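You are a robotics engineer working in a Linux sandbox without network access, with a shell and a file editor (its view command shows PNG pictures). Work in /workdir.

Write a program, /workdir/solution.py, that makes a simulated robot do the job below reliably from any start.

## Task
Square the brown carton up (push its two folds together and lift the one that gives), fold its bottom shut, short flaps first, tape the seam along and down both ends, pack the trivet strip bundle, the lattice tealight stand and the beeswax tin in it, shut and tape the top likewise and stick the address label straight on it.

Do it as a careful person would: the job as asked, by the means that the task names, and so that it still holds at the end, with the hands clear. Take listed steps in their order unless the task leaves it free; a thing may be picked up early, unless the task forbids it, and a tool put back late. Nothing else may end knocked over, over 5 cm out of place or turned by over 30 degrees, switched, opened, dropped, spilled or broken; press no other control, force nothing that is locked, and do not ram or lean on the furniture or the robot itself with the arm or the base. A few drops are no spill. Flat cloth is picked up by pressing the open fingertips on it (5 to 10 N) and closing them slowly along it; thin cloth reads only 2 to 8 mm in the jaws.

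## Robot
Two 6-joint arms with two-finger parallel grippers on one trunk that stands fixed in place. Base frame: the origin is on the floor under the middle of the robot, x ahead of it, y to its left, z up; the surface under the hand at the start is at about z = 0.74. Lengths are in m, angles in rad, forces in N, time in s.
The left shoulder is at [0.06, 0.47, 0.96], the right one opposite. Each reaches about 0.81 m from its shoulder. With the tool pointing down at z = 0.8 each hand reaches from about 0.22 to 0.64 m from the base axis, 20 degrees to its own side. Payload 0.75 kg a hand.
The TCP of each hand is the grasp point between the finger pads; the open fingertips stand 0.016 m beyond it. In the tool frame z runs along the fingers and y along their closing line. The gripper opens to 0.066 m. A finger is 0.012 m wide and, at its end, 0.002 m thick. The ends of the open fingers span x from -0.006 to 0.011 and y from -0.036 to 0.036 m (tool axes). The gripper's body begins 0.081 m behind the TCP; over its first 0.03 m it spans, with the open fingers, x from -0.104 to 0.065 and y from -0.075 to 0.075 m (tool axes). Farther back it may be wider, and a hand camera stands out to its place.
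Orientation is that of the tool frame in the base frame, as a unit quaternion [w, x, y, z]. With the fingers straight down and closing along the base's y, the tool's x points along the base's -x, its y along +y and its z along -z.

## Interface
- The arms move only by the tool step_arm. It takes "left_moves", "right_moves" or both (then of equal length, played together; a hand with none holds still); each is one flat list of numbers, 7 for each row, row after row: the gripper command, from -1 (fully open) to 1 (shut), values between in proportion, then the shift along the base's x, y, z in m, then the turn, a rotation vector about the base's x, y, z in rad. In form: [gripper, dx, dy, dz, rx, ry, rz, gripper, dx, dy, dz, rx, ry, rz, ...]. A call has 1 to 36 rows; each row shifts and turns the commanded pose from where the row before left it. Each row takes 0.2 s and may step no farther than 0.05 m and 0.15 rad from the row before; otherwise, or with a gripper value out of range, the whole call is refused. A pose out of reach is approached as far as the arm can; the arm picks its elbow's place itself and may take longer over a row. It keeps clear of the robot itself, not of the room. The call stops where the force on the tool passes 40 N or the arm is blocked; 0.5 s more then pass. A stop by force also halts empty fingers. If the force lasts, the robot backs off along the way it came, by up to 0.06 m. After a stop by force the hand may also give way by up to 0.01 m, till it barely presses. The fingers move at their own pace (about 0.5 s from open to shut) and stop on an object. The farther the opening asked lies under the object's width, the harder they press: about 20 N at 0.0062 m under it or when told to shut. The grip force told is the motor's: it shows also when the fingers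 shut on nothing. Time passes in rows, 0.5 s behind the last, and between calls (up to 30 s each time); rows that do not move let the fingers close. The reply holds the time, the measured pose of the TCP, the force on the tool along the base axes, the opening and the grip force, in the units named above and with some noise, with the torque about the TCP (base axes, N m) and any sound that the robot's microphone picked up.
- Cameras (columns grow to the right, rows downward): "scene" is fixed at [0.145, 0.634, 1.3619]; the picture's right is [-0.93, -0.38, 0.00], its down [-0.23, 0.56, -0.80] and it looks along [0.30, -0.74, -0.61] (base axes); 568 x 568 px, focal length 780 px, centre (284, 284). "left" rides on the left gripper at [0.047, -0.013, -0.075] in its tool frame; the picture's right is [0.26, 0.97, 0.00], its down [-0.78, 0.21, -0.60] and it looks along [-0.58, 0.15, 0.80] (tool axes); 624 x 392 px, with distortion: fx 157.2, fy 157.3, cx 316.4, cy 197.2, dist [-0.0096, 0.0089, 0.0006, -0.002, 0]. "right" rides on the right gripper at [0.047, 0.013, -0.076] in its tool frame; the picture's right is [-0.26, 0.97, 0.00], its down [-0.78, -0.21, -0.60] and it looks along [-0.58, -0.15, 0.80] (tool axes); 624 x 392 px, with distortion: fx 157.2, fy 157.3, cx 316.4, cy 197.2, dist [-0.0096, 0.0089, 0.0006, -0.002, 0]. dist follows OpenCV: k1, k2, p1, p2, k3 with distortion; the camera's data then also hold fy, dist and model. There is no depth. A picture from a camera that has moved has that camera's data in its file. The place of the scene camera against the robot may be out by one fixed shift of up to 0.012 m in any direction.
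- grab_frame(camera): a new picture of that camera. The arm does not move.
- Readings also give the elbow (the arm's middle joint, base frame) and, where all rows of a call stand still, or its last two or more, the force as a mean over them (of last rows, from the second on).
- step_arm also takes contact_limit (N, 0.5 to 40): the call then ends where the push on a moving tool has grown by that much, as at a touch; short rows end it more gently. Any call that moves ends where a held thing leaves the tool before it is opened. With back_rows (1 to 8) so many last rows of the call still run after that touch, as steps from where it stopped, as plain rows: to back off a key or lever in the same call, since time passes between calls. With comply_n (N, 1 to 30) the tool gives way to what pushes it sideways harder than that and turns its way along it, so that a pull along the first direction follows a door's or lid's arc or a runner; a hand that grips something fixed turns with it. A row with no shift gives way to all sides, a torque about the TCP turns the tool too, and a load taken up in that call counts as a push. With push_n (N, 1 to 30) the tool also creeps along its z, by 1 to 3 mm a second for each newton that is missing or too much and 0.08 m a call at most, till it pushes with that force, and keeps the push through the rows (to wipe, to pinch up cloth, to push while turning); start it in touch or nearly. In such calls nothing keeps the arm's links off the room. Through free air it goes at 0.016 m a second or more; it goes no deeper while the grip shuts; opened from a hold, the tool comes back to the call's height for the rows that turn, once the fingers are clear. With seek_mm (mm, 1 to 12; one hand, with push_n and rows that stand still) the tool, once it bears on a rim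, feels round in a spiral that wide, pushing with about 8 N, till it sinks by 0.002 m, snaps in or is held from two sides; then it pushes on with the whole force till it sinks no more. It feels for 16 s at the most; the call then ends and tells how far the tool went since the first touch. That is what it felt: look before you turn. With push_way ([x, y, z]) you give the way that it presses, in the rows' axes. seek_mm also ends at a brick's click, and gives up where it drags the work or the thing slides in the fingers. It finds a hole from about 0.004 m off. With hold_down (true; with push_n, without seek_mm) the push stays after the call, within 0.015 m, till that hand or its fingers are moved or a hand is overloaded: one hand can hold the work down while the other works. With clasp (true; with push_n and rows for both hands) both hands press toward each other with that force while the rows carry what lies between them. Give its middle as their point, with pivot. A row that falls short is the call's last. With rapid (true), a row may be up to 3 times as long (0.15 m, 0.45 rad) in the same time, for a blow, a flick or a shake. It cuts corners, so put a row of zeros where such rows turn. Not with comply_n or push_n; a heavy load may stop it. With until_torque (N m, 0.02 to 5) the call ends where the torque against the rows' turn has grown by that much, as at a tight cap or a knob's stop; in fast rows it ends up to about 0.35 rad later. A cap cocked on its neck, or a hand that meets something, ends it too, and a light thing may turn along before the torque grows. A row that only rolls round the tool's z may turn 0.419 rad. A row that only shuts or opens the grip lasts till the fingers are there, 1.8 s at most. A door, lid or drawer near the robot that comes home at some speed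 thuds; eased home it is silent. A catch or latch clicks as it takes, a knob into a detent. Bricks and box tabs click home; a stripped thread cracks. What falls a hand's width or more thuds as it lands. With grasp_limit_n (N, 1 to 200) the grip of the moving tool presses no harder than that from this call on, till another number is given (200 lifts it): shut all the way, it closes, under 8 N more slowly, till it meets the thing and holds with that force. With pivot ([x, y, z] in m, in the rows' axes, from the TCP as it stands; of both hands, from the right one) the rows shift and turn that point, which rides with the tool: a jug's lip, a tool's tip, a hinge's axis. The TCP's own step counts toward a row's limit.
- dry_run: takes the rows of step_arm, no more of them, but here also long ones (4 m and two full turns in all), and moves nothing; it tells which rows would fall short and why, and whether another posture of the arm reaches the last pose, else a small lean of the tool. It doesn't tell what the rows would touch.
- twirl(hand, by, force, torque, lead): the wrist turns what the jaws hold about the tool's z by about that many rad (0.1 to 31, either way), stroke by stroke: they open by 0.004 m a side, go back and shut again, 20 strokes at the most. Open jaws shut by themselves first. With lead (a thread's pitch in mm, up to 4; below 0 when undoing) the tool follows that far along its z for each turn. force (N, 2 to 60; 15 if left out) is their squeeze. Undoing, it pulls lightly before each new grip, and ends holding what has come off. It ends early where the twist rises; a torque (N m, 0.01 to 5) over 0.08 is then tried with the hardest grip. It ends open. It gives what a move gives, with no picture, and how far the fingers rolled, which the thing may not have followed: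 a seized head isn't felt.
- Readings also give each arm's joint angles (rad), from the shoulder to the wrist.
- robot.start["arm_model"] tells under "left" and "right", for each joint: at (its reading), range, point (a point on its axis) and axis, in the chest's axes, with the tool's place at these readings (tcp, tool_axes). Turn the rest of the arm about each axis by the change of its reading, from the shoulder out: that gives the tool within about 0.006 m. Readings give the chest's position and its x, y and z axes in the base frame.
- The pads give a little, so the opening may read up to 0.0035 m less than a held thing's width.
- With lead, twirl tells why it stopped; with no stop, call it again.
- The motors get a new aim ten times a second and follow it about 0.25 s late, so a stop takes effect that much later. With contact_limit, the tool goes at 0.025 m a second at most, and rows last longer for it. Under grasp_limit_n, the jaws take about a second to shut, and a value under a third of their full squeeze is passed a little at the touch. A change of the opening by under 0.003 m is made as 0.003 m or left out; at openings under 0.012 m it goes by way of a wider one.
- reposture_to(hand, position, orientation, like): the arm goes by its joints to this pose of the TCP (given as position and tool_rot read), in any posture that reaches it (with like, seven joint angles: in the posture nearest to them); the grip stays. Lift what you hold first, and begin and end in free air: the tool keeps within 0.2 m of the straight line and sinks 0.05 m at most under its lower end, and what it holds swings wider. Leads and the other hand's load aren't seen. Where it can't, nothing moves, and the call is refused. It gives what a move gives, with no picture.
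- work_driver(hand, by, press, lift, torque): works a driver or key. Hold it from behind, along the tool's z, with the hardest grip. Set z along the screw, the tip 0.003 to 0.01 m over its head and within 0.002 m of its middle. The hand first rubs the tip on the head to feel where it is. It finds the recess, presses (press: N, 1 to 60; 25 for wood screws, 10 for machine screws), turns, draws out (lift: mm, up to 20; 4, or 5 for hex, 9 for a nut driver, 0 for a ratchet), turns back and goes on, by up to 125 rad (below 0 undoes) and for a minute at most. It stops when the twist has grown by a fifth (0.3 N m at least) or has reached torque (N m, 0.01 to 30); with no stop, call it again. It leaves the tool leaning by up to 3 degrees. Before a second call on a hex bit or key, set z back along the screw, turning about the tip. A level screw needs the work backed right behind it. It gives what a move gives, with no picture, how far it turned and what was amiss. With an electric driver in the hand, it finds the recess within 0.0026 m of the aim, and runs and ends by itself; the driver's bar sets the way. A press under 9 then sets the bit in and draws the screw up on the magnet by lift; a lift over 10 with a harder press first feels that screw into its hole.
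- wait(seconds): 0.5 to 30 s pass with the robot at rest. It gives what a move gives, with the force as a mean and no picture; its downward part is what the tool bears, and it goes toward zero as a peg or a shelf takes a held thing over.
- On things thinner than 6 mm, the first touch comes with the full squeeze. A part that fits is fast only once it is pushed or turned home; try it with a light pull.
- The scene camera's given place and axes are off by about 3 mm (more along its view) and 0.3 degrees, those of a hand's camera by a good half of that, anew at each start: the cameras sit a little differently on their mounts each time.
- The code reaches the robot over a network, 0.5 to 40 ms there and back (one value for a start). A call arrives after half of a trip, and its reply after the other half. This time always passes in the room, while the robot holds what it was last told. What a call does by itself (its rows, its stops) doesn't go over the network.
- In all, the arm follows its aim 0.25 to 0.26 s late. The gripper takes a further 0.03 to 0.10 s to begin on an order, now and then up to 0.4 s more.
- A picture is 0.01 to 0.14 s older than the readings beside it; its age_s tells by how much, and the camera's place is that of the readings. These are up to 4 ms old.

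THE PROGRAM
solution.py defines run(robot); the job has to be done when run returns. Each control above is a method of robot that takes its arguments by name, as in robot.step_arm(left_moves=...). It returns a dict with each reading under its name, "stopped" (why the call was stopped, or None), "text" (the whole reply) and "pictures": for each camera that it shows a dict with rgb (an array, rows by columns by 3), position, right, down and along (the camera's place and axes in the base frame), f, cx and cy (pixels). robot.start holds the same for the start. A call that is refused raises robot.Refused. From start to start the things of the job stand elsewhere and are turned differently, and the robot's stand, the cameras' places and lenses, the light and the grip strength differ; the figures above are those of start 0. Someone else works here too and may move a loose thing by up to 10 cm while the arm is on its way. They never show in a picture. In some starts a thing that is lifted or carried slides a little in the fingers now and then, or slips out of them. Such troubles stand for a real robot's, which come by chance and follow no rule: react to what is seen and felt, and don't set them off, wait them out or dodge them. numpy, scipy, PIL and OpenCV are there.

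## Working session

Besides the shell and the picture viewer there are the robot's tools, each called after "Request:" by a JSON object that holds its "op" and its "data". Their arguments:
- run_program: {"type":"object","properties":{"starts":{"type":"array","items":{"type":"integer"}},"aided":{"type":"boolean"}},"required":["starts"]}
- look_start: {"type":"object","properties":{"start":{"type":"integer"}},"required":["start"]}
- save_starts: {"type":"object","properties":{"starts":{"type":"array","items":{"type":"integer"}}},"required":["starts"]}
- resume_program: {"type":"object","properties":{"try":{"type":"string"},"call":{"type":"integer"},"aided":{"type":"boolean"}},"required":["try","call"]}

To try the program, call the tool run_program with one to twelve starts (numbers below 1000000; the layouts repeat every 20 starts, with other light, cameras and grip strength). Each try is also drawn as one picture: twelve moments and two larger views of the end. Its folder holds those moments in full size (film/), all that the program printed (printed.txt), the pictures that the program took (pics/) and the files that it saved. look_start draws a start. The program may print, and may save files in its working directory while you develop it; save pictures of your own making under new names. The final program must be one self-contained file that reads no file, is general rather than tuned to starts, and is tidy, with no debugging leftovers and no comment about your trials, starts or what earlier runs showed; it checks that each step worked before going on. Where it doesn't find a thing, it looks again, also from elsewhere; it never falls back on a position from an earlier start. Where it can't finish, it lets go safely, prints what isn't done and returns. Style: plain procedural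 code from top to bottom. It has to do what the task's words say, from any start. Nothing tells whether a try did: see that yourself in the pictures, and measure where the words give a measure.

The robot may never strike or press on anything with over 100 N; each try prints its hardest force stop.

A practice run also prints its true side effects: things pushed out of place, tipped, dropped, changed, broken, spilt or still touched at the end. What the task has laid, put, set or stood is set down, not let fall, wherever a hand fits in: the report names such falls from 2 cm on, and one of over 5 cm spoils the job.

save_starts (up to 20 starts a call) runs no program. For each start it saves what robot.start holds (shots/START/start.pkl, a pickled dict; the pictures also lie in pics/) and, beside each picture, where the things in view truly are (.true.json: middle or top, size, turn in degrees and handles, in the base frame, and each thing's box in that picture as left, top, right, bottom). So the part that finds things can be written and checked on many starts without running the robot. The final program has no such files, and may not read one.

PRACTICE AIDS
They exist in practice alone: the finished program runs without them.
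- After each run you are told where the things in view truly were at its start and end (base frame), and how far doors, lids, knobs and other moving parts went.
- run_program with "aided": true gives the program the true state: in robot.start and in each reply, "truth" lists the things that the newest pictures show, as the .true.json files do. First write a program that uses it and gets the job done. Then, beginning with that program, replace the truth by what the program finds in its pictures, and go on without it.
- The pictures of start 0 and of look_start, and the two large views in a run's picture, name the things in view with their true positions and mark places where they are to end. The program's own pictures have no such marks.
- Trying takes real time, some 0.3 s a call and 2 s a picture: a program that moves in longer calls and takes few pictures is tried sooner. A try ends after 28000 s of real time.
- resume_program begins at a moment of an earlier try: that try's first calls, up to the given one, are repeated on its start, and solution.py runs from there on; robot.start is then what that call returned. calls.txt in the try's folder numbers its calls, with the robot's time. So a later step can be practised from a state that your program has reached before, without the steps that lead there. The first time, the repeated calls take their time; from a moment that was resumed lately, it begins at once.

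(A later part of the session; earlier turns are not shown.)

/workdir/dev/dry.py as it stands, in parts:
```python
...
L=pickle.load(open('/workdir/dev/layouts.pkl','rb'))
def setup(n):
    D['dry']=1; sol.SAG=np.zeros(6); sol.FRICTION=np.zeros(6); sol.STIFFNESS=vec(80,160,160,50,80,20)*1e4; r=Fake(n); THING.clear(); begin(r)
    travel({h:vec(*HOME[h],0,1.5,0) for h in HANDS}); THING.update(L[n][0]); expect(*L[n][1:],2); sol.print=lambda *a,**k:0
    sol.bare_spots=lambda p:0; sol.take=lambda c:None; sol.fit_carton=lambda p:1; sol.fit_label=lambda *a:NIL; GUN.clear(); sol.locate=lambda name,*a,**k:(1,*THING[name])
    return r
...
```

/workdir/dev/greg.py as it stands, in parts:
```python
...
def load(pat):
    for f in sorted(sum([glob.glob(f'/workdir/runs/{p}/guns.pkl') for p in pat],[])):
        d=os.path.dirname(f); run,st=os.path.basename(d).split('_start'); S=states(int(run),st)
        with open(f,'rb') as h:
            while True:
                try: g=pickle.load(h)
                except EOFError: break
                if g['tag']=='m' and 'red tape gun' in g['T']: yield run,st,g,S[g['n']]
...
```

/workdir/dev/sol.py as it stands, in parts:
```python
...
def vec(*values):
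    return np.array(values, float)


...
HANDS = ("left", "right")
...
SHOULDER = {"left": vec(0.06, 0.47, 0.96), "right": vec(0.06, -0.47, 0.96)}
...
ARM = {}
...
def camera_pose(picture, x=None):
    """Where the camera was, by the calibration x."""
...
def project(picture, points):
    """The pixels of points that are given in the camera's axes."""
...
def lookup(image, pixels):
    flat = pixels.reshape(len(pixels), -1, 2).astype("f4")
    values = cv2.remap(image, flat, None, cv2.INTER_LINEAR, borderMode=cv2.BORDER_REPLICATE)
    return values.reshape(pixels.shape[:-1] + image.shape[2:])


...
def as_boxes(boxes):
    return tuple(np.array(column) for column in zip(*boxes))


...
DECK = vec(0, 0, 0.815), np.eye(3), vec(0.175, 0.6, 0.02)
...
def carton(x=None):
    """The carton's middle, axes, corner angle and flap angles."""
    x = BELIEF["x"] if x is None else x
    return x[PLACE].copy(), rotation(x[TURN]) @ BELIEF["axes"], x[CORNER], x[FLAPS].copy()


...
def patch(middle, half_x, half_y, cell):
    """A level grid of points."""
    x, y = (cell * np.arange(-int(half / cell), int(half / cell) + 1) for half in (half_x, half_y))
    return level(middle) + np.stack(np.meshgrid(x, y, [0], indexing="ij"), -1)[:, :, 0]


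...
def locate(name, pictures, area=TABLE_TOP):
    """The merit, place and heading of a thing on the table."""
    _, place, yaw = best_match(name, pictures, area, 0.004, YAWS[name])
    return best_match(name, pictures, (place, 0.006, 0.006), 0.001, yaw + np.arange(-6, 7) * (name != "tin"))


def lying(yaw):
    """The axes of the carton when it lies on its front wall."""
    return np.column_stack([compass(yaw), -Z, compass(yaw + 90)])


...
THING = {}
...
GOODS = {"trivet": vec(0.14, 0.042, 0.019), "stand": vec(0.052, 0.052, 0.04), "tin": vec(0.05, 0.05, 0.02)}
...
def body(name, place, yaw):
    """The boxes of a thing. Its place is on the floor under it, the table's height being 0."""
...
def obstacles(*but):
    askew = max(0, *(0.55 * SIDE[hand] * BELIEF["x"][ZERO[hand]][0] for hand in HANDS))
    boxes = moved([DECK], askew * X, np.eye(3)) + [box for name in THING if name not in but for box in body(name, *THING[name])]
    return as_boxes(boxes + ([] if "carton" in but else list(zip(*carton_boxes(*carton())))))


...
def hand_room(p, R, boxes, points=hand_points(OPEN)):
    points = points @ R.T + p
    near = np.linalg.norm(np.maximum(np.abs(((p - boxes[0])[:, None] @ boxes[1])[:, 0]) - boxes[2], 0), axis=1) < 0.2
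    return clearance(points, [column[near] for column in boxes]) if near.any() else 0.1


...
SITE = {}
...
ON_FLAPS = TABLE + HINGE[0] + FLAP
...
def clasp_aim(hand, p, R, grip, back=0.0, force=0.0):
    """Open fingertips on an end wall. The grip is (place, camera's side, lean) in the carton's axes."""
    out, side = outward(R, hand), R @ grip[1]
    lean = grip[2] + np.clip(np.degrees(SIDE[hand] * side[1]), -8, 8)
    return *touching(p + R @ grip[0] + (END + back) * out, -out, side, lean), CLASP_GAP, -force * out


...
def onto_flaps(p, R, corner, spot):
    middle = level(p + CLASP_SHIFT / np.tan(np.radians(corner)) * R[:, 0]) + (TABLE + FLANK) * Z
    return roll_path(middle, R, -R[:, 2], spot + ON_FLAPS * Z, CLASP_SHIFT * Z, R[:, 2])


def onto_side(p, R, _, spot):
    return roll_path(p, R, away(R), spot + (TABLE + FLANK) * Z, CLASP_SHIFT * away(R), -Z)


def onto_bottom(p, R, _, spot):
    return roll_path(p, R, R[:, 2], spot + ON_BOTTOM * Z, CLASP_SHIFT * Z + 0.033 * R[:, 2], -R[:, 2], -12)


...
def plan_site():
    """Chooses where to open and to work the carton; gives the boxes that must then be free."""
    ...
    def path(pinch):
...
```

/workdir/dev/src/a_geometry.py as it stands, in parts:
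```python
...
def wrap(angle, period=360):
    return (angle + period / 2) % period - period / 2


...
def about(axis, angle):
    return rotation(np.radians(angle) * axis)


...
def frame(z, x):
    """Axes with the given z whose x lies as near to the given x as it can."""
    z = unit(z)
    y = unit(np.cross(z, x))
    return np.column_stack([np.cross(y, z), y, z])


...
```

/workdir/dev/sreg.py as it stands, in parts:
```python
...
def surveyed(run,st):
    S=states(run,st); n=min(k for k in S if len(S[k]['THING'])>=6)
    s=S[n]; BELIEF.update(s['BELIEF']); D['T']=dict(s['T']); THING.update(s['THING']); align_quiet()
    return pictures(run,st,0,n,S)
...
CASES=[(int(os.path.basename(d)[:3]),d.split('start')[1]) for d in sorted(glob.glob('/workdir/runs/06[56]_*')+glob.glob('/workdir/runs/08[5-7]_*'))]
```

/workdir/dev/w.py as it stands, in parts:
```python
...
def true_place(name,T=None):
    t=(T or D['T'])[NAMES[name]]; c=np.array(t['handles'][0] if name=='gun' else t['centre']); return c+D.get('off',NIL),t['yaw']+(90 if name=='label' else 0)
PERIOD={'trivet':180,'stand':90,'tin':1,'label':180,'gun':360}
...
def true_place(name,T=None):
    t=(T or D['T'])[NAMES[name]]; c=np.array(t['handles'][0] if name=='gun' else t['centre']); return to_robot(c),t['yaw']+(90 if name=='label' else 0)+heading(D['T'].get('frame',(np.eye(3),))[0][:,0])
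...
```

```bash
cd /workdir; cat dev/w.py dev/dry.py dev/dall.py dev/dsum dev/ddeck.py dev/s dev/f; grep -n "OPEN_HAND\|LETTING_GO" dev/*.py | grep -v sol.py
```

```text
"""dev wrapper around sol.py: counts calls, keeps truth, saves/restores state"""
import sys, pickle, glob, os, traceback, time
sys.path.insert(0,'/workdir/dev')
import numpy as np
import sol
from sol import *
import box
np.set_printoptions(precision=4,suppress=True,linewidth=170)
D={'n':0,'T':{},'new':{},'pics':[]}
STATE=[k for k in ('ARM','BELIEF','THING','SITE','GUN') if hasattr(sol,k)]
_call=sol.call; _take=sol.take
def dcall(name,**kw):
    D['n']+=1; r=_call(name,**kw)
    if name=='grab_frame' and r.get('truth') is not None: D['new']={t['name']:t for t in r['truth']}; D['T'].update(D['new'])
    if r.get('heard') and D.get('loud',1): print('      heard',D['n'],r['heard'])
    if r.get('stopped') or 'out of reach' in r.get('text','') or 'would meet' in r.get('text',''): print('   STOP',D['n'],name,r.get('stopped'),[l[:160] for l in r['text'].split('\n') if 'reach' in l or 'meet' in l])
    snap(); return r
def dtake(name):
    p=_take(name); p['truth']=D['new']; p['n']=D['n']; return p
sol.call=call=dcall; sol.take=take=dtake
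def snap():
    if D.get('dry'): return
    with open('states.pkl','ab') as f: pickle.dump(dict(n=D['n'],T=D['T'],reading={k:v for k,v in LINK['reading'].items() if k not in('pictures','truth','arm_model')},**{k:getattr(sol,k) for k in STATE}),f)
def states(run,start='*'):
    o={}
    with open(glob.glob(f'/workdir/runs/{run:03d}_start{start}')[0]+'/states.pkl','rb') as f:
        while True:
            try: s=pickle.load(f)
            except EOFError: return o
            o[s['n']]=s
def restore(robot,run,n,start='*'):
    s=states(run,start)[n]; D.update(n=n,T=s['T']); LINK.update(robot=robot,reading=s['reading'])
    for k in STATE: getattr(sol,k).clear(); getattr(sol,k).update(s.get(k,{}))
    for h in HANDS: ARM[h].setdefault('load',[])
def mark(name): snap(); print('MARK',name,'call',D['n'],'t',LINK['reading']['time_s'])
def slim(p): return {k:v for k,v in p.items() if k not in('light','warmth','card','red','yellow','wood','vivid','white','clear')}
def guard(f):
    def run(robot):
        try: f(robot)
        except Exception as e:
            print('ABORT',repr(e)[:200],[(t.name,t.lineno) for t in traceback.extract_tb(e.__traceback__)][1:])
        if not D.get('dry'): snap(); print('.\n'*3+' '*3000)
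    return run
NAMES={'trivet':'trivet strip bundle','stand':'lattice tealight stand','tin':'beeswax tin','label':'address label','gun':'red tape gun'}
def true_place(name,T=None):
    t=(T or D['T'])[NAMES[name]]; c=np.array(t['handles'][0] if name=='gun' else t['centre']); return c+D.get('off',NIL),t['yaw']+(90 if name=='label' else 0)
PERIOD={'trivet':180,'stand':90,'tin':1,'label':180,'gun':360}
def to_robot(p,R=None):
    Q,t=D['T'].get('frame',(np.eye(3),NIL)); return Q@p+t if R is None else (Q@p+t,Q@R)
def true_place(name,T=None):
    t=(T or D['T'])[NAMES[name]]; c=np.array(t['handles'][0] if name=='gun' else t['centre']); return to_robot(c),t['yaw']+(90 if name=='label' else 0)+heading(D['T'].get('frame',(np.eye(3),))[0][:,0])
def align():
    D['T'].pop('frame',None); N=[n for n in NAMES if NAMES[n] in D['T']]
    a=level(np.array([true_place(n)[0] for n in N]+[box.state(D['T'])[0]]*3)); b=level(np.array([THING[n][0] for n in N]+[carton()[0]]*3)); A,B=a-a.mean(0),b-b.mean(0)
    Q=about(Z,np.degrees(np.arctan2(np.cross(A,B)[:,2].sum(),(A*B).sum()))); D['T']['frame']=Q,b.mean(0)-Q@a.mean(0)
    print('align',(D['T']['frame'][1]*1000).round(),round(heading(Q[:,0]),1),'worst',np.abs(A@Q.T-B).max().round(4))
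FL=[f'{n} {e} flap' for e in('top','bottom') for n in box.WALLS]
def truth(T=None):
    p,R,th,ang=box.state(T or D['T']); return (*to_robot(p,R),th,np.array([ang.get(k,np.nan) for k in FL]))
def compare(tag,T):
    p,R,c,f=carton(); s='%s n=%d (%.3f %.3f %.3f) yaw %.0f c %.0f f %s'%(tag,D['n'],*p,heading(R[:,0]),c,' '.join('%.0f'%a for a in f))
    try:
        q,Q,th,g=truth(T); e=(p-q)*1000; a=np.degrees(np.linalg.norm(turn_between(R,Q))); s+=' | err %.0f %.0f %.0f a %.1f c %.0f'%(*e,a,c-th)+''.join(' f%d=%.0f'%(i,g[i]) for i in range(8) if abs(f[i]-g[i])>5)
    except Exception as e: s+=' | no truth'
    print(s)
_look=sol.look
def dlook(*cams,**kw):
    if D.get('dry'): return [0,0]
    B={k:v.copy() for k,v in BELIEF.items()}; got=[]; tk=sol.take; sol.take=lambda c:(got.append(tk(c)),got[-1])[1]
    try: return _look(*cams,**kw)
    finally:
        sol.take=tk; T={}
        for p in got: T.update(p['truth'])
        tag=sys._getframe(1).f_code.co_name
        with open('looks.pkl','ab') as f: pickle.dump(dict(tag=tag,n=D['n'],B=B,kw=kw,pics=[slim(p) for p in got],T=T,frame=D['T'].get('frame')),f)
        if D.get('loud',1): compare(tag,T)
        snap()
sol.look=look=dlook
def true_gun(T):
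    g=T['red tape gun']; p,R=pose('right'); h,c=[R.T@(to_robot(np.array(v))-p) for v in (g['handles'][0],g['centre'])]
    ax=unit((c-h)*[1,0,1]); tw=np.arctan2((c-h)[1],np.hypot((c-h)[0],(c-h)[2]))-np.arctan2(.018,.093); G=rotation(tw*np.cross(ax,Y))@np.column_stack([ax,Y,np.cross(ax,Y)])
    return h,G,np.degrees(np.arctan2(ax[0],ax[2])),np.degrees(tw)
def tell_gun(tag,cams=('right',)):
    if D.get('dry'): return
    pics=[take(c) for c in cams]; T={}
    for q in pics: T.update(q['truth'])
    with open('guns.pkl','ab') as f: pickle.dump(dict(tag=tag,n=D['n'],B={k:v.copy() for k,v in BELIEF.items()},pics=[slim(p) for p in pics],T=T,frame=D['T'].get('frame')),f)
    if 'red tape gun' not in T: print(tag,'no gun'); return
    h,G,a,tw=true_gun(T); p,R=pose('right'); r=p+R@(h+G@ROLLER); s='%s n=%d h %s swing %.1f twist %.1f'%(tag,D['n'],(h*1000).round(),a,tw)
    try:
        q,Q,th,g=truth(T); u=outward(Q,'right'); d=r-q-LID*Z; s+=' roller %.0f %.0f %.0f'%(1000*(d@u),1000*(d@np.cross(Z,u)),1000*d[2])+' carton %s tilt %.1f'%(((q-carton()[0])*1000).round(),np.degrees(np.arccos(abs(Q[2,2]))))
    except Exception: pass
    print(s,'e',[((pose(k)[0]-ARM[k]['p'])*1000).round() for k in HANDS]); return h,G
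_measure=sol.measure_gun
def dmeasure(first=False):
    if D.get('dry'): return
    got=[]; tk=sol.take; sol.take=lambda c:(got.append(tk(c)),got[-1])[1]; before=GUN['state']
    try: _measure(first)
    finally:
        sol.take=tk; T=got[0]['truth']; snap()
        with open('guns.pkl','ab') as f: pickle.dump(dict(tag='m',n=D['n'],before=before,first=first,B={k:v.copy() for k,v in BELIEF.items()},pics=[slim(got[0])],T=T,frame=D['T'].get('frame')),f)
        if 'red tape gun' in T:
            h,G,a,tw=true_gun(T); q,Q=in_hand(GUN['state']); e=(q+Q@ROLLER-h-G@ROLLER)*1000
            if D.get('loud',1) or np.abs(e).max()>7: print('gun n=%d h %s swing %.0f twist %.0f err %s'%(D['n'],(h*1000).round(),a,tw,e.round()))
sol.measure_gun=measure_gun=dmeasure
def marked(name):
    f=getattr(sol,name)
    def g(*a,**k):
        r=f(*a,**k)
        if name=='find_everything' and not D.get('dry'): D['T0']=dict(D['T']); align()
        if not D.get('dry'): mark(name+(':'+a[0] if a and isinstance(a[0],str) else '')+(' -> %s'%r if isinstance(r,bool) else ''))
        return r
    g.__name__=name; setattr(sol,name,g); globals()[name]=g
for _n in 'find_everything make_room drag open_folds roll_over start_short_flaps crease_short_flaps turn_carton crease_long_flaps tape_half splay carry search_for unsplay peel_label stick_label'.split(): marked(_n)
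_pp=sol.pick_and_put
def dpp(hand,name,path,target):
    r=_pp(hand,name,path,target)
    if not D.get('dry'): print('   put',hand,name,'from',path[1][0].round(3),'to',path[-1][0].round(3),'ok' if r else 'LOST')
    return r
sol.pick_and_put=dpp
sol.STEPS=tuple((a,getattr(sol,b.__name__)) for a,b in sol.STEPS)

def dprint(*a,**k):
    print(*a,**k)
    if a and isinstance(a[0],str) and a[0].startswith(('Trying again','Stopped')):
        print('   RETRY at call',D['n'],[(t.name,t.lineno) for t in traceback.extract_tb(sys.exc_info()[2]) if t.filename.endswith('sol.py')][1:])
sol.print=dprint
"""kinematic stand-in for the robot"""
from w import *
import w, json
class Fake:
    class Refused(Exception): pass
    def __init__(s,n):
        s.start=pickle.load(open(f'/workdir/shots/{n}/start.pkl','rb')); LINK['reading']=s.start; s.q={h:read_joints(h) for h in HANDS}; s.c={h:forward(h,s.q[h]) for h in HANDS}; s.g={h:OPEN for h in HANDS}; s.t=0; s.lim=200; s.log=[]
    def reply(s):
        r=dict(stopped=None,text='',time_s=s.t)
        for h in HANDS:
            p,R=forward(h,s.q[h]); r.update({h+'_position':p,h+'_tool_rot':np.roll(Rotation.from_matrix(R).as_quat(),1),h+'_joint angles':np.insert(s.q[h]*JOINT_SIGN[h],2,0),h+'_finger_gap':s.g[h],h+'_force':NIL})
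        return r
    def step_arm(s,**k):
        wh='/'.join('%s:%d'%(f.name,f.lineno) for f in traceback.extract_stack() if f.filename.endswith('sol.py') and f.name not in ('call','send','follow','play','go','shift','swing','travel'))[-40:]
        s.t+=0.5+0.2*max(len(k.get(h+'_moves',[]))//7 for h in HANDS)
        for rows in zip(*[[(h,r) for r in np.reshape(k[h+'_moves'],(-1,7))] for h in HANDS if h+'_moves' in k]):
            for h,r in rows:
                s.c[h]=s.c[h][0]+r[1:4],rotation(r[4:])@s.c[h][1]; q=inverse(h,*s.c[h],s.q[h]); s.g[h]=(1-r[0])/2*OPEN+0.012*(k.get('grasp_limit_n',s.lim)<100)
                if q is not None: s.q[h]=q
                if BELIEF.get('x') is not None and THING:
                    a=hand_room(*forward(h,s.q[h]),obstacles('carton',*D.get('ignore',())),HP)
                    if h=='right' and GUN and D.get('gunroom',1): a=min(a,clearance(GP(s),obstacles('carton','gun')))
                    s.log.append((wh,h,a,min(*(s.q[h]-LOWEST),*(HIGHEST-s.q[h])),np.linalg.norm(chain(h,s.q[h])[2][4]-SHOULDER[h]),pair(s),hand_room(*forward(h,s.q[h]),carton_boxes(*carton()),HB)))
        s.lim=k.get('grasp_limit_n',s.lim); return s.reply()
    def reposture_to(s,hand,position,orientation,like):
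        s.q[hand]=np.delete(like,2)*JOINT_SIGN[hand]; s.c[hand]=forward(hand,s.q[hand]); return s.reply()
    def wait(s,seconds): s.t+=seconds; return s.reply()
HP=outline(hand_boxes(0.05)); HB=outline(hand_boxes(0.0)[8:])
def GP(s):
    p,R=forward('right',s.q['right']); q,Q=in_hand(GUN['state']); return (GO@Q.T+q)@R.T+p
GO=outline(GUN_BOXES)[::3]
def pair(s):
    p,R=forward('left',s.q['left']); return clearance(HP@R.T+p,as_boxes(moved(hand_boxes(s.g['right']),*forward('right',s.q['right']))))
L=pickle.load(open('/workdir/dev/layouts.pkl','rb'))
def setup(n):
    D['dry']=1; sol.SAG=np.zeros(6); sol.FRICTION=np.zeros(6); sol.STIFFNESS=vec(80,160,160,50,80,20)*1e4; r=Fake(n); THING.clear(); begin(r)
    travel({h:vec(*HOME[h],0,1.5,0) for h in HANDS}); THING.update(L[n][0]); expect(*L[n][1:],2); sol.print=lambda *a,**k:0
    sol.bare_spots=lambda p:0; sol.take=lambda c:None; sol.fit_carton=lambda p:1; sol.fit_label=lambda *a:NIL; GUN.clear(); sol.locate=lambda name,*a,**k:(1,*THING[name])
    return r
def stages(n,steps):
    r=setup(n); o='%2d'%n; t=time.time()
    for name,f in steps:
        r.log=[]
        try: x=f()
        except Exception as e: o+=' %s FAIL %s %s'%(name,e,[(t.name,t.lineno) for t in traceback.extract_tb(e.__traceback__)][2:4]); break
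        if r.log: v=np.array([l[2:] for l in r.log]); o+=' |%s room %.0f%s lim %.2f r %.2f hh %.0f body %.0f'%(name,v[:,0].min()*1000,r.log[v[:,0].argmin()][1][0],v[:,1].min(),v[:,2].max(),v[:,3].min()*1000,v[:,4].min()*1000)+(' @'+r.log[v[:,0].argmin()][0] if v[:,0].min()<D.get('warn',0.012) else '')
        if isinstance(x,str): o+=' '+x
    print(o,'(%.0fs)'%(time.time()-t))
"""whole job on the fake robot"""
import sys; sys.path.insert(0,'/workdir/dev')
from dry import *
D['warn']=0.003
notes=[]
_pp=sol.pick_and_put
def pp(hand,n,path,target):
    D['ignore']=(n,); B=obstacles(n)
    notes.append('%s:%s(%.2f,%.2f) %d/%d lean%d'%(hand[0],n[:3],*path[-1][0][:2],hand_room(*path[1],B)*1000,hand_room(*path[-1],B,LETTING_GO[n])*1000,np.degrees(np.arccos(-path[1][1][2,2])))); return _pp(hand,n,path,target)
sol.pick_and_put=pp
def wrapn(f,ign=()):
    def g():
        notes.clear(); D['ignore']=ign; f(); return ' '.join(notes)
    return g
def unpack():
    for g in GOODS: THING.pop(g)
def shut():
    sol.print=lambda *a,**k:0
sol.insist=lambda step,*a:step(*a)
ALL=dict(room=wrapn(lambda:make_room(plan_site())),open=wrapn(open_folds),stand=wrapn(lambda:roll_over(onto_flaps,-Z)),bottom=wrapn(sol.fold_bottom),tape=wrapn(sol.tape_seam,('gun',)),over=wrapn(sol.turn_over),fill=wrapn(sol.fill),up=unpack,top=wrapn(sol.fold_shut),tape2=wrapn(sol.tape_seam,('gun',*GOODS)),label=wrapn(stick_label,('label',*GOODS)))
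if __name__=='__main__':
    for n in map(int,sys.argv[1:]): stages(n,list(ALL.items()))
#!/bin/bash
export OMP_NUM_THREADS=1 OPENBLAS_NUM_THREADS=1; cd /workdir
A=""; B=""; k=0; for n in ${@:-$(seq 0 19)}; do if [ $((k%2)) = 0 ]; then A="$A $n"; else B="$B $n"; fi; k=$((k+1)); done
(python3 dev/dall.py $A > /tmp/a1.txt &  python3 dev/dall.py $B > /tmp/a2.txt; wait); cat /tmp/a1.txt /tmp/a2.txt | sort -n | python3 -c "
import sys,re
for l in sys.stdin:
    P=l.split('|'); o=P[0].strip()
    for p in P[1:]:
        m=re.match(r'(\w+) room (\S+?)([lr]) lim (\S+) r (\S+) hh (\S+) body (\S+)(.*)',p)
        if m[1] in('room','fill'): o+=' '+m[1]+'['+' '.join(re.findall(r'[lr]:[a-z]{3}',p))+']'
        if 'FAIL' in p or float(m[2])<(-4 if m[1] in('top','tape2') else -1 if m[1]=='open' else 2) or float(m[4])<-0.01 or float(m[6])<10: o+='\n     '+re.sub(r'[lr]:[a-z]{3}\S+ \S+ lean\d+','',p.strip())[:230]
    print(o)
"
import sys; sys.path.insert(0,'/workdir/dev')
from dall import *
K=vec(80,160,160,50,80,20); _f=sol.follow; W={}
def f(paths,**k):
    wh='/'.join('%s:%d'%(t.name,t.lineno) for t in traceback.extract_stack() if t.filename.endswith('sol.py') and t.name not in ('call','send','follow','play','go','shift','swing','travel','insist'))[-44:]
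    for h,path in paths.items():
        for q,gap,push in path:
            c=q+jacobian(h,q).T@push/K; c[0]-=0.05*SIDE[h]; p,R=forward(h,c)
            d=clearance(OPEN_HAND@R.T+p,as_boxes([DECK]))
            if d<0.004: W[wh,h]=min(W.get((wh,h),1),d)
    return _f(paths,**k)
sol.follow=f
import io,contextlib
for n in map(int,sys.argv[1:]):
    W.clear()
    with contextlib.redirect_stdout(io.StringIO()): stages(n,list(ALL.items()))
    print(n,*['%s %s %.0f;'%(a,b[0],1000*d) for (a,b),d in W.items()])
#!/usr/bin/env python3
# summary of the last run(s): dev/s [run]
import sys,glob,re,os
runs=sorted(glob.glob('/workdir/runs/*_start*')); pick=['%03d'%int(a) for a in sys.argv[1:]] or [os.path.basename(runs[-1])[:3]]
for d in runs:
    if os.path.basename(d)[:3] not in pick or not os.path.exists(d+'/printed.txt'): continue
    L=[l.rstrip() for l in open(d+'/printed.txt') if l.strip(' .\n')]; M=[l for l in L if l.startswith('MARK')]
    print(os.path.basename(d),len(M),'marks; last:',M[-1][5:] if M else '')
    for l in L:
        m=re.search(r'err (\S+) (\S+) (\S+) a (\S+) c (\S+)(.*)',l); bad=False
        if m: bad=max(abs(float(m[i])) for i in (1,2,3))>5 or float(m[4])>2.5 or abs(float(m[5]))>3 or m[6].strip()
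        if bad or re.search('ABORT|STOP|Trying again|Stopped|LOST|search_for|Not done|thud|RETRY',l): print('   ',re.sub(r'\s+',' ',l)[:230])
#!/bin/bash
# dev/f RUN START : compact printed.txt
grep -v '^[ .]*$' /workdir/runs/$(printf %03d $1)_start$2/printed.txt | sed 's/array//g; s/np.float64//g; s/np.int64//g; s/[(),]//g; s/\. / /g; s/\.\]/]/g; s/  */ /g; s/\[ /[/g' | cut -c1-170
dev/dall.py:9:    notes.append('%s:%s(%.2f,%.2f) %d/%d lean%d'%(hand[0],n[:3],*path[-1][0][:2],hand_room(*path[1],B)*1000,hand_room(*path[-1],B,LETTING_GO[n])*1000,np.degrees(np.arccos(-path[1][1][2,2])))); return _pp(hand,n,path,target)
dev/ddeck.py:9:            d=clearance(OPEN_HAND@R.T+p,as_boxes([DECK]))
```

```bash
cd /workdir; sed -i 's/LETTING_GO\[n\]/hand_points(GOODS[n][1]+0.008)/' dev/dall.py; sed -i 's/OPEN_HAND/hand_points(OPEN)/' dev/ddeck.py
python3 - <<'E'
s=open('/workdir/dev/dry.py').read()
s=s.replace("THING.update(L[n][0]); expect","THING.update(L[n][0]); SITE['gun']=THING['gun']; expect")
open('/workdir/dev/dry.py','w').write(s)
s=open('/workdir/dev/w.py').read()
s=s.replace("    for h in HANDS: ARM[h].setdefault('load',[])\n","    for h in HANDS:\n        ARM[h].setdefault('load',[])\n        if run<=88: ARM[h]['bias']=ARM[h]['bias']-vec(0,-0.016,-0.008,0,0,0)\n    SITE.setdefault('gun',THING.get('gun'))\n")
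open('/workdir/dev/w.py','w').write(s)
E
nproc; time dev/dsum; cat dev/sreg.py
```

```text
2
0 room[l:sta] fill[l:tri r:tri r:tin l:sta r:sta]
1 fill[l:tri r:tri r:tin r:sta]
     fill room -3r lim 0.18 r 0.59 hh 21 body 3 @fill:2205/unsplay:1961    
2 fill[l:tri r:tri r:tin l:sta r:sta]
3 room[r:sta] fill[l:tri r:tri r:tin l:sta r:sta]
4 room[l:tri r:sta l:sta] fill[l:tri r:tri l:tin r:tin l:sta r:sta]
5 fill[l:tin r:tin l:sta r:sta l:tri r:tri r:tri]
6 room[l:tin r:sta] fill[l:tin r:tin l:tri r:tri l:sta r:sta]
7 room[l:tri r:sta]
     stand room -12l lim 0.01 r 0.45 hh 201 body 59 @roll_over:1541 fill[r:tin l:tri r:tri l:sta r:sta]
8 room[r:tri r:sta] fill[l:tri r:tri r:tin l:sta r:sta]
9 room[r:sta] fill[l:tri r:tri r:tin r:sta r:sta]
10 room[l:sta l:tri] fill[l:tri r:tri l:tin r:tin l:sta r:sta]
11 room[l:tri r:tin r:sta] fill[l:tri r:tri r:tin l:sta r:sta]
12 room[l:tin] fill[l:tri l:tri r:tin l:tri r:tri l:sta r:sta]
13 room[l:tri] fill[l:tri r:tri l:tin r:tin l:sta r:sta]
14 room[l:tin r:sta] fill[l:tri r:tri r:tin l:sta r:sta]
15 room[l:sta l:tin] fill[l:tri r:tri l:tin r:tin l:sta r:sta]
16 room[l:tri r:sta l:tin] fill[l:tri r:tri r:tin l:sta r:sta]
17 room[l:tri l:sta r:tin] fill[l:tri r:tri r:tin l:sta r:sta]
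18 room[l:tin l:sta] fill[l:tri r:tri l:tin r:tin l:sta r:sta]
19 room[r:sta] fill[l:tri r:tri r:tin l:sta r:sta]
"""offline check of locate() on all stored surveys"""
import sys; sys.path.insert(0,'/workdir/dev')
from w import *
import json, w
from multiprocessing import Pool
def pictures(run,st,lo=0,hi=10**9,S=None):
    d='/workdir/runs/%03d_start%s'%(run,st); S=S or states(run,st)
    ns=[int(l.split()[0]) for l in open(d+'/calls.txt') if 'grab_frame' in l]
    fs=[f for f in sorted(glob.glob(d+'/pics/*.png'),key=lambda f:int(os.path.basename(f).split('_')[0])) if not os.path.basename(f).startswith('000')]
    out=[]
    for n,f in zip(ns,fs):
        if lo<=n<=hi:
            shot=json.load(open(f[:-3]+'json')); shot['rgb']=cv2.imread(f)[...,::-1].copy(); cam=f.split('_')[-1][:-4]
            LINK['reading']=S[n]['reading']; ARM.update(S[n]['ARM']); [ARM[h].setdefault('load',[]) for h in HANDS]
            c=sol.call; sol.call=lambda *a,**k:{'pictures':{cam:shot}}; out.append({**w._take(cam),'n':n}); sol.call=c
    return out
def surveyed(run,st):
    S=states(run,st); n=min(k for k in S if len(S[k]['THING'])>=6)
    s=S[n]; BELIEF.update(s['BELIEF']); D['T']=dict(s['T']); THING.update(s['THING']); align_quiet()
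    return pictures(run,st,0,n,S)
def align_quiet():
    import io,contextlib
    with contextlib.redirect_stdout(io.StringIO()): align()
CASES=[(int(os.path.basename(d)[:3]),d.split('start')[1]) for d in sorted(glob.glob('/workdir/runs/06[56]_*')+glob.glob('/workdir/runs/08[5-7]_*'))]
real	3m16.494s
user	6m24.541s
sys	0m1.103s
```

```bash
cd /workdir; sed -n '1541p;1961p' dev/sol.py; python3 - <<'E'
import pickle,numpy as np
L=pickle.load(open('/workdir/dev/layouts.pkl','rb'))
np.set_printoptions(precision=3,suppress=True)
for n in range(20): print(n,' '.join('%s(%.2f,%.2f,%d)'%(k[:4],*v[0][:2],v[1]) for k,v in L[n][0].items()), L[n][1][:2])
E
ls runs | awk -F_ '{print $2}' | sort | uniq -c | sort -k2.6n | tr '\n' ' '; cat dev/dmap.py | head -40
```

```text
    go(aims(path[-1], force=7, up=-0.003), step=0.005)
    go(both(aim, first, 0.012, 0.04))
0 triv(0.40,0.17,54) stan(0.35,0.04,0) tin(0.26,0.10,0) labe(0.55,0.12,29) leaf(0.56,-0.18,-6) gun(0.36,-0.57,8) [ 0.414 -0.233]
1 triv(0.40,0.16,37) stan(0.40,0.04,45) tin(0.23,0.05,0) labe(0.54,0.10,-6) leaf(0.47,-0.27,-1) gun(0.30,-0.60,2) [ 0.263 -0.227]
2 triv(0.48,0.19,-61) stan(0.52,0.03,69) tin(0.32,0.08,0) labe(0.61,0.18,-13) leaf(0.59,-0.17,-2) gun(0.37,-0.58,25) [ 0.362 -0.183]
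3 triv(0.38,0.07,85) stan(0.51,0.05,58) tin(0.25,0.02,0) labe(0.59,0.11,-1) leaf(0.60,-0.20,3) gun(0.43,-0.58,3) [ 0.398 -0.217]
4 triv(0.42,-0.05,-63) stan(0.56,-0.21,36) tin(0.33,0.11,0) labe(0.60,0.04,24) leaf(0.64,-0.27,-6) gun(0.35,-0.72,17) [ 0.375 -0.384]
5 triv(0.42,0.16,85) stan(0.44,0.01,0) tin(0.34,0.10,0) labe(0.53,0.14,17) leaf(0.62,-0.18,0) gun(0.35,-0.59,27) [ 0.294 -0.166]
6 triv(0.35,0.13,-70) stan(0.53,-0.02,0) tin(0.35,0.01,0) labe(0.51,0.19,0) leaf(0.65,-0.16,10) gun(0.40,-0.53,14) [ 0.42  -0.256]
7 triv(0.39,-0.02,25) stan(0.60,-0.04,45) tin(0.29,0.09,0) labe(0.44,0.12,-1) leaf(0.66,-0.28,2) gun(0.37,-0.66,9) [ 0.425 -0.298]
8 triv(0.42,0.00,-74) stan(0.49,-0.18,36) tin(0.30,0.05,0) labe(0.52,0.11,4) leaf(0.60,-0.24,-2) gun(0.40,-0.66,5) [ 0.299 -0.275]
9 triv(0.34,0.18,65) stan(0.52,0.00,75) tin(0.32,0.07,0) labe(0.49,0.15,1) leaf(0.60,-0.21,1) gun(0.33,-0.58,12) [ 0.384 -0.216]
10 triv(0.37,0.23,-73) stan(0.25,0.16,0) tin(0.26,0.27,0) labe(0.48,0.25,1) leaf(0.60,-0.11,0) gun(0.33,-0.49,13) [ 0.418 -0.057]
11 triv(0.39,0.02,-2) stan(0.52,0.01,-6) tin(0.44,-0.05,0) labe(0.57,0.13,-11) leaf(0.64,-0.33,-1) gun(0.34,-0.60,8) [ 0.34  -0.262]
12 triv(0.26,0.24,8) stan(0.44,0.08,0) tin(0.32,0.06,0) labe(0.44,0.20,-1) leaf(0.55,-0.17,0) gun(0.28,-0.54,11) [ 0.348 -0.209]
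13 triv(0.33,0.09,-58) stan(0.49,0.05,0) tin(0.44,0.15,0) labe(0.58,0.16,4) leaf(0.59,-0.16,0) gun(0.40,-0.51,1) [ 0.418 -0.192]
14 triv(0.34,0.18,73) stan(0.54,-0.08,-6) tin(0.31,0.02,0) labe(0.52,0.10,18) leaf(0.62,-0.25,4) gun(0.30,-0.58,12) [ 0.347 -0.249]
15 triv(0.40,0.23,41) stan(0.34,0.08,32) tin(0.60,0.09,0) labe(0.55,0.24,-17) leaf(0.63,-0.21,7) gun(0.49,-0.52,4) [ 0.344 -0.178]
16 triv(0.35,-0.04,-81) stan(0.45,-0.08,0) tin(0.26,-0.07,0) labe(0.50,0.07,-19) leaf(0.60,-0.30,2) gun(0.29,-0.64,6) [ 0.429 -0.319]
17 triv(0.39,-0.04,-15) stan(0.28,0.06,54) tin(0.52,-0.07,0) labe(0.53,0.08,26) leaf(0.61,-0.30,-4) gun(0.30,-0.60,7) [ 0.417 -0.3  ]
18 triv(0.36,0.12,-79) stan(0.55,0.01,0) tin(0.43,-0.01,0) labe(0.60,0.14,27) leaf(0.64,-0.25,5) gun(0.45,-0.61,13) [ 0.37 -0.25]
19 triv(0.42,0.09,82) stan(0.60,-0.04,45) tin(0.25,0.03,0) labe(0.55,0.08,10) leaf(0.62,-0.31,2) gun(0.35,-0.62,11) [ 0.408 -0.296]
      1 start15       1 start20       1 start21       1 start22       1 start23       1 start24       1 start26       1 start27       1 start28       1 start29       1 start30       1 start31       1 start33       1 start34       1 start36       1 start37       1 start38       1 start39       1 start42       1 start43       1 start53       2 start41       3 start25       3 start32       3 start46       3 start47       3 start50       5 start8       5 start9       9 start0      19 start35      46 start2 """top view of the dry layouts after make_room: python3 dev/dmap.py N.."""
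import sys; sys.path.insert(0,'/workdir/dev')
from dry import *
def px(p): return (int(20+(0.35-p[1])*620),int(20+(0.72-p[0])*620))
def draw(im,boxes,col,th=1):
    for m,R,h in boxes:
        P=np.array([px(m+R@(h*s)) for s in itertools.product((-1,1),repeat=3)]); cv2.polylines(im,[cv2.convexHull(P)],True,col,th)
ims=[]
for n in map(int,sys.argv[1:]):
    r=setup(n); im=np.full((400,740,3),255,'u1'); draw(im,[DECK],(150,150,150)); draw(im,zip(*carton_boxes(*carton())),(150,200,230))
    for k in THING: draw(im,body(k,*THING[k]),(200,200,200) if k in GOODS else (0,0,0))
    B=plan_site(); draw(im,list(zip(*B)),(255,225,200))
    try: make_room(B)
    except RuntimeError as e: print(n,e)
    for k,c in zip(GOODS,((0,0,255),(0,150,0),(0,180,220))): draw(im,body(k,*THING[k]),c,2)
    cv2.putText(im,'%d spot %s flat %s %d'%(n,SITE['spot'][:2],SITE['flat'][0][:2],SITE['flat'][1]),(10,15),0,0.5,(0,0,0)); ims.append(im)
if len(ims)%2: ims.append(ims[0]*0)
cv2.imwrite('/tmp/m.png',np.vstack([np.hstack(ims[i:i+2]) for i in range(0,len(ims),2)]))
```

```bash
cd /workdir; cat > /tmp/t.py <<'E'
import sys; sys.path.insert(0,'/workdir/dev')
from sreg import *
def one(c):
    P=surveyed(*c); o='%s %s'%c
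    for name in ('trivet','stand','tin','label','gun'):
        m,p,y=locate(name,P); q,yy=true_place(name)
        o+=' %s %.2f e%.0f y%.0f'%(name[:3],m,1000*np.linalg.norm((p-q)[:2]),wrap(y-yy,PERIOD[name]))
    o+=' up %.2f'%locate('upturned gun',P)[0]
    return o
if __name__=='__main__':
    with Pool(2) as p:
        for o in p.imap(one,CASES): print(o)
E
OMP_NUM_THREADS=1 python3 /tmp/t.py
```

```text
multiprocessing.pool.RemoteTraceback: 
"""
Traceback (most recent call last):
  File "/tmp/t.py", line 4, in one
    P=surveyed(*c); o='%s %s'%c
  File "/workdir/dev/sreg.py", line 18, in surveyed
    S=states(run,st); n=min(k for k in S if len(S[k]['THING'])>=6)
                        ~~~^^^^^^^^^^^^^^^^^^^^^^^^^^^^^^^^^^^^^^^
  File "/workdir/dev/sreg.py", line 18, in <genexpr>
    S=states(run,st); n=min(k for k in S if len(S[k]['THING'])>=6)
                                                ~~~~^^^^^^^^^
KeyError: 'THING'
"""

The above exception was the direct cause of the following exception:

Traceback (most recent call last):
  File "/tmp/t.py", line 12, in <module>
    for o in p.imap(one,CASES): print(o)
             ~~~~~~^^^^^^^^^^^
KeyError: 'THING'
```

```bash
cd /workdir; ls -d runs/0[6-8]*| tr '\n' ' '; cat > /tmp/t7.py <<'E'
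import sys; sys.path.insert(0,'/workdir/dev')
from dry import *
r=setup(7); B=plan_site(); print(SITE)
fixed=obstacles('carton',*GOODS); lab=as_boxes(body('label',*THING['label'])); print(THING['label'])
for y in (-0.16,-0.17,-0.18,-0.19,-0.2):
  for x in (0.32,0.31,0.30):
    place=vec(x,y,0)
    first = onto_side(place + ON_FLAPS * Z, frame(-Z, Y), 90, place); second = onto_bottom(*first[-1][:2], 90, place)
    ax=lying(90*np.sign(carton()[1][1,0])); zero=onto_flaps(place,ax,90,place)
    o=[]
    for st in (zero[-1],first[0],first[-1],second[0],second[-1]):
        a=clasp_aim('left',*st,0); w=np.linalg.norm(a[0]-0.2*a[1][:,2]-SHOULDER['left'])
        o.append('%.0f/%.0f/%.0f r%.3f'%(hand_room(*a[:2],lab)*1000,hand_room(*clasp_aim('left',*st,0.02)[:2],lab)*1000,hand_room(*a[:2],as_boxes([DECK]))*1000,w))
    print(x,y,o)
E
python3 /tmp/t7.py
```

```text
runs/060_start2 runs/061_start2 runs/062_start2 runs/063_start2 runs/064_start15 runs/064_start2 runs/064_start9 runs/065_start20 runs/065_start21 runs/065_start23 runs/065_start24 runs/065_start26 runs/065_start27 runs/065_start28 runs/065_start30 runs/065_start31 runs/065_start34 runs/065_start36 runs/065_start37 runs/066_start22 runs/066_start25 runs/066_start29 runs/066_start32 runs/066_start33 runs/066_start35 runs/066_start38 runs/066_start39 runs/067_start35 runs/068_start35 runs/069_start35 runs/070_start35 runs/071_start35 runs/072_start35 runs/073_start35 runs/074_start35 runs/075_start35 runs/076_start35 runs/077_start35 runs/078_start35 runs/079_start35 runs/080_start35 runs/081_start35 runs/082_start35 runs/083_start35 runs/084_start35 runs/085_start41 runs/085_start42 runs/085_start46 runs/085_start47 runs/085_start50 runs/085_start53 runs/086_start25 runs/086_start32 runs/086_start41 runs/086_start46 runs/086_start47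 runs/086_start50 runs/087_start25 runs/087_start32 runs/087_start43 runs/087_start46 runs/087_start47 runs/087_start50 runs/088_start0 {'gun': (array([ 0.373, -0.66 ,  0.   ]), np.int64(9)), 'spot': array([ 0.31, -0.17,  0.  ]), 'flat': (array([ 0.32, -0.25,  0.  ]), 0)}
(array([0.44 , 0.115, 0.   ]), np.int64(-1))
0.32 -0.16 ['-18/-18/118 r0.445', '-18/-18/118 r0.445', '10/10/39 r0.412', '4/3/115 r0.436', '34/34/22 r0.387']
0.31 -0.16 ['-12/-12/108 r0.438', '-12/-12/108 r0.438', '14/14/28 r0.405', '5/5/105 r0.430', '44/44/12 r0.381']
0.3 -0.16 ['-2/-2/98 r0.431', '-2/-2/98 r0.431', '21/21/18 r0.399', '8/8/95 r0.423', '54/54/2 r0.376']
0.32 -0.17 ['-17/-18/118 r0.451', '-17/-18/118 r0.451', '10/10/39 r0.419', '4/2/115 r0.443', '34/34/22 r0.395']
0.31 -0.17 ['-12/-12/108 r0.445', '-12/-12/108 r0.445', '14/14/28 r0.413', '5/5/105 r0.437', '44/44/12 r0.389']
0.3 -0.17 ['-2/-2/98 r0.438', '-2/-2/98 r0.438', '21/21/18 r0.407', '8/8/95 r0.430', '54/54/2 r0.384']
0.32 -0.18 ['-11/-18/118 r0.459', '-11/-18/118 r0.459', '10/10/39 r0.427', '4/4/115 r0.451', '35/34/22 r0.403']
0.31 -0.18 ['-11/-12/108 r0.452', '-11/-12/108 r0.452', '14/14/28 r0.421', '5/5/105 r0.444', '45/44/12 r0.398']
0.3 -0.18 ['-2/-2/98 r0.445', '-2/-2/98 r0.445', '21/21/18 r0.415', '8/8/95 r0.438', '55/54/2 r0.393']
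0.32 -0.19 ['-1/-17/118 r0.466', '-1/-17/118 r0.466', '11/10/39 r0.434', '5/4/115 r0.458', '36/34/22 r0.411']
0.31 -0.19 ['-1/-12/108 r0.459', '-1/-12/108 r0.459', '14/14/28 r0.428', '5/5/105 r0.451', '46/44/12 r0.406']
0.3 -0.19 ['-1/-2/98 r0.453', '-1/-2/98 r0.453', '22/21/18 r0.423', '8/8/95 r0.445', '55/54/2 r0.401']
0.32 -0.2 ['7/-11/118 r0.473', '7/-11/118 r0.473', '15/10/39 r0.442', '5/4/115 r0.465', '40/35/22 r0.419']
0.31 -0.2 ['7/-11/108 r0.466', '7/-11/108 r0.466', '20/14/28 r0.436', '5/5/105 r0.459', '49/45/12 r0.414']
0.3 -0.2 ['7/-2/98 r0.460', '7/-2/98 r0.460', '26/21/18 r0.431', '8/8/95 r0.453', '58/55/2 r0.410']
```

```bash
cd /workdir; python3 - <<'E'
import json,glob
f=sorted(glob.glob('/workdir/shots/7/pics/*scene*.true.json'))[0]
for t in json.load(open(f)) if isinstance(json.load(open(f)),list) else json.load(open(f))['things']:
    if 'carton' not in t['name']: print({k:v for k,v in t.items() if k!='box'})
E
ls shots/7/pics; cat dev/lk.py
```

```text
{'name': 'trivet strip bundle', 'centre': [0.403, -0.016, 0.749], 'size': [0.14, 0.042, 0.019], 'yaw': -155.0, 'tilt': 0, 'foot_top_z': [0.74, 0.759]}
{'name': 'lattice tealight stand', 'centre': [0.612, -0.034, 0.76], 'size': [0.052, 0.052, 0.04], 'yaw': -63.0, 'tilt': 0, 'foot_top_z': [0.74, 0.78]}
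{'name': 'beeswax tin', 'centre': [0.298, 0.088, 0.75], 'size': [0.05, 0.05, 0.02], 'yaw': -9.0, 'tilt': 0, 'foot_top_z': [0.74, 0.76]}
{'name': 'address label', 'centre': [0.449, 0.116, 0.815], 'size': [0.076, 0.114, 0.0], 'yaw': -91.0, 'tilt': 0, 'foot_top_z': [0.814, 0.816]}
000_left.json
000_left.png
000_left.true.json
000_right.json
000_right.png
000_right.true.json
000_scene.json
000_scene.png
000_scene.true.json
"""python3 dev/lk.py run [start] idx...: the pictures of looks with the belief after them drawn in"""
import sys; sys.path.insert(0,'/workdir/dev')
from sv import *
def looks(run,start='*'):
    o=[]
    with open(glob.glob(f'/workdir/runs/{run:03d}_start{start}')[0]+'/looks.pkl','rb') as f:
        while True:
            try: o.append(pickle.load(f))
            except EOFError: return o
def draw(p,boxes=None,col=(0,255,0),im=None):
    im=p['rgb'].copy() if im is None else im; b=seen_from(boxes or carton_boxes(*carton()),*camera_pose(p)); e=edge_points(b[2],0.004); P=placed(e,b); P=P[in_frame(p,P)]; P=P[~hidden(P,b)]
    for u,v in project(p,P): im[int(round(v)),int(round(u))]=col
    return im
if __name__=='__main__':
    run=sys.argv[1].split('_'); Ls=looks(int(run[0]),*run[1:]); S=states(int(run[0]),*run[1:]); ims=[]
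    for i in map(int,sys.argv[2:]):
        L=Ls[i]; BELIEF.update(S[L['n']]['BELIEF']); ims+=[draw(p) for p in L['pics']]
    sheet(ims,2,scale=1.2 if len(ims)<5 else 1)
```

```bash
cd /workdir; python3 - <<'E'
import cv2,glob,numpy as np
fs=sorted(glob.glob('/workdir/runs/087_start47/pics/*.png'))
print([f.split('/')[-1] for f in fs[:12]])
ims=[cv2.imread(f) for f in fs if 'left' in f][1:5]
cv2.imwrite('/tmp/m.png',np.vstack([np.hstack(ims[:2]),np.hstack(ims[2:4])]))
E
```

```text
['000_left.png', '000_right.png', '000_scene.png', '004_left.png', '006_left.png', '009_left.png', '011_left.png', '014_left.png', '015_scene.png', '019_right.png', '023_right.png', '026_right.png']
```

View /tmp/m.png

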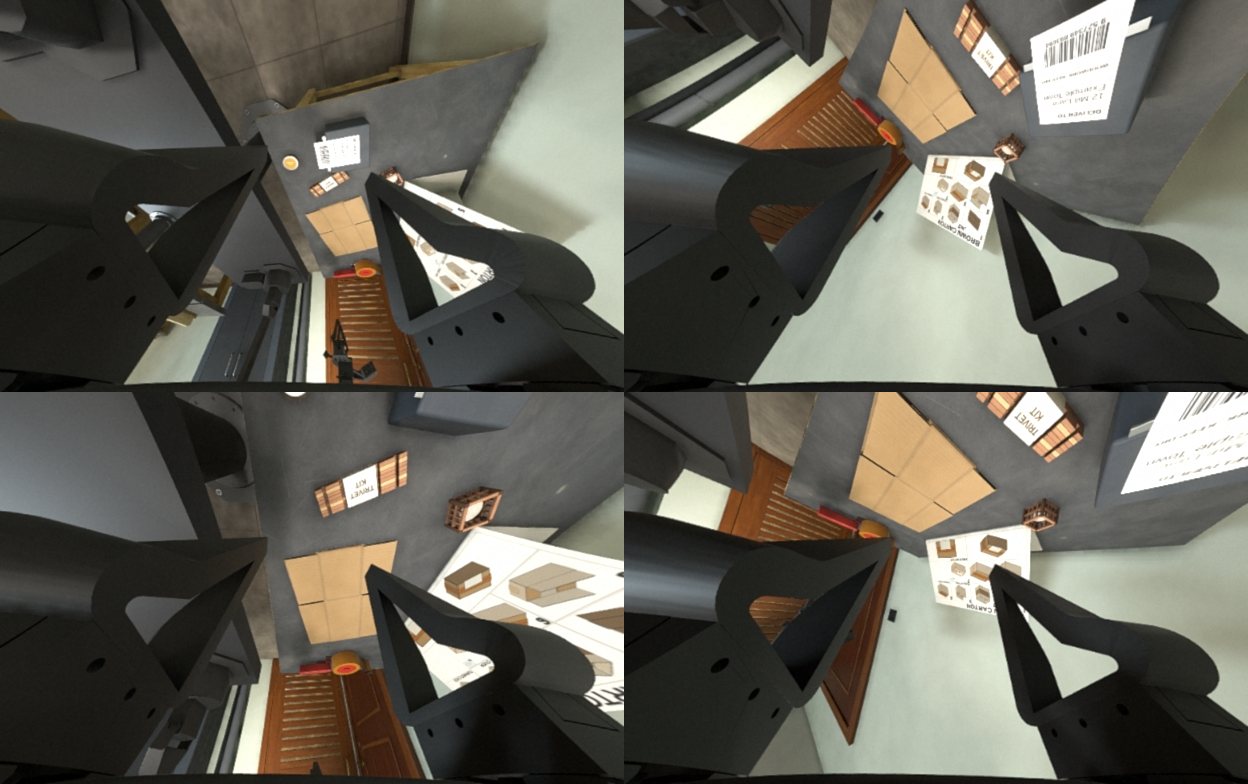

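```bash
cd /workdir; cat > /tmp/t.py <<'E'
import sys; sys.path.insert(0,'/workdir/dev')
from sreg import *
P=surveyed(87,'47'); place,yaw=THING['label']; print(place,yaw)
ims=[]
for z in (0.075,0.0):
  for p in P[:3]:
    g=patch(NIL,0.12,0.1,0.0006)[::-1,::-1]@about(Z,yaw).T+place+(TABLE+z)*Z
    eye,ax=camera_pose(p); im=lookup(p['rgb'],project(p,(g-eye)@ax)).copy(); im=(255*(im/255.)**0.6).astype('u1')
    for x in np.arange(-0.1,0.11,0.02):
        for y in np.arange(-0.08,0.09,0.02): cv2.circle(im,(int((0.1-y)/0.0006),int((0.12-x)/0.0006)),2 if abs(x)+abs(y)<1e-6 else 1,(255,0,0),-1)
    ims.append(im)
cv2.imwrite('/tmp/m.png',np.vstack([np.hstack(ims[:3]),np.hstack(ims[3:])])[...,::-1])
E
python3 /tmp/t.py
```

```text
[0.441 0.116 0.   ] -1
```

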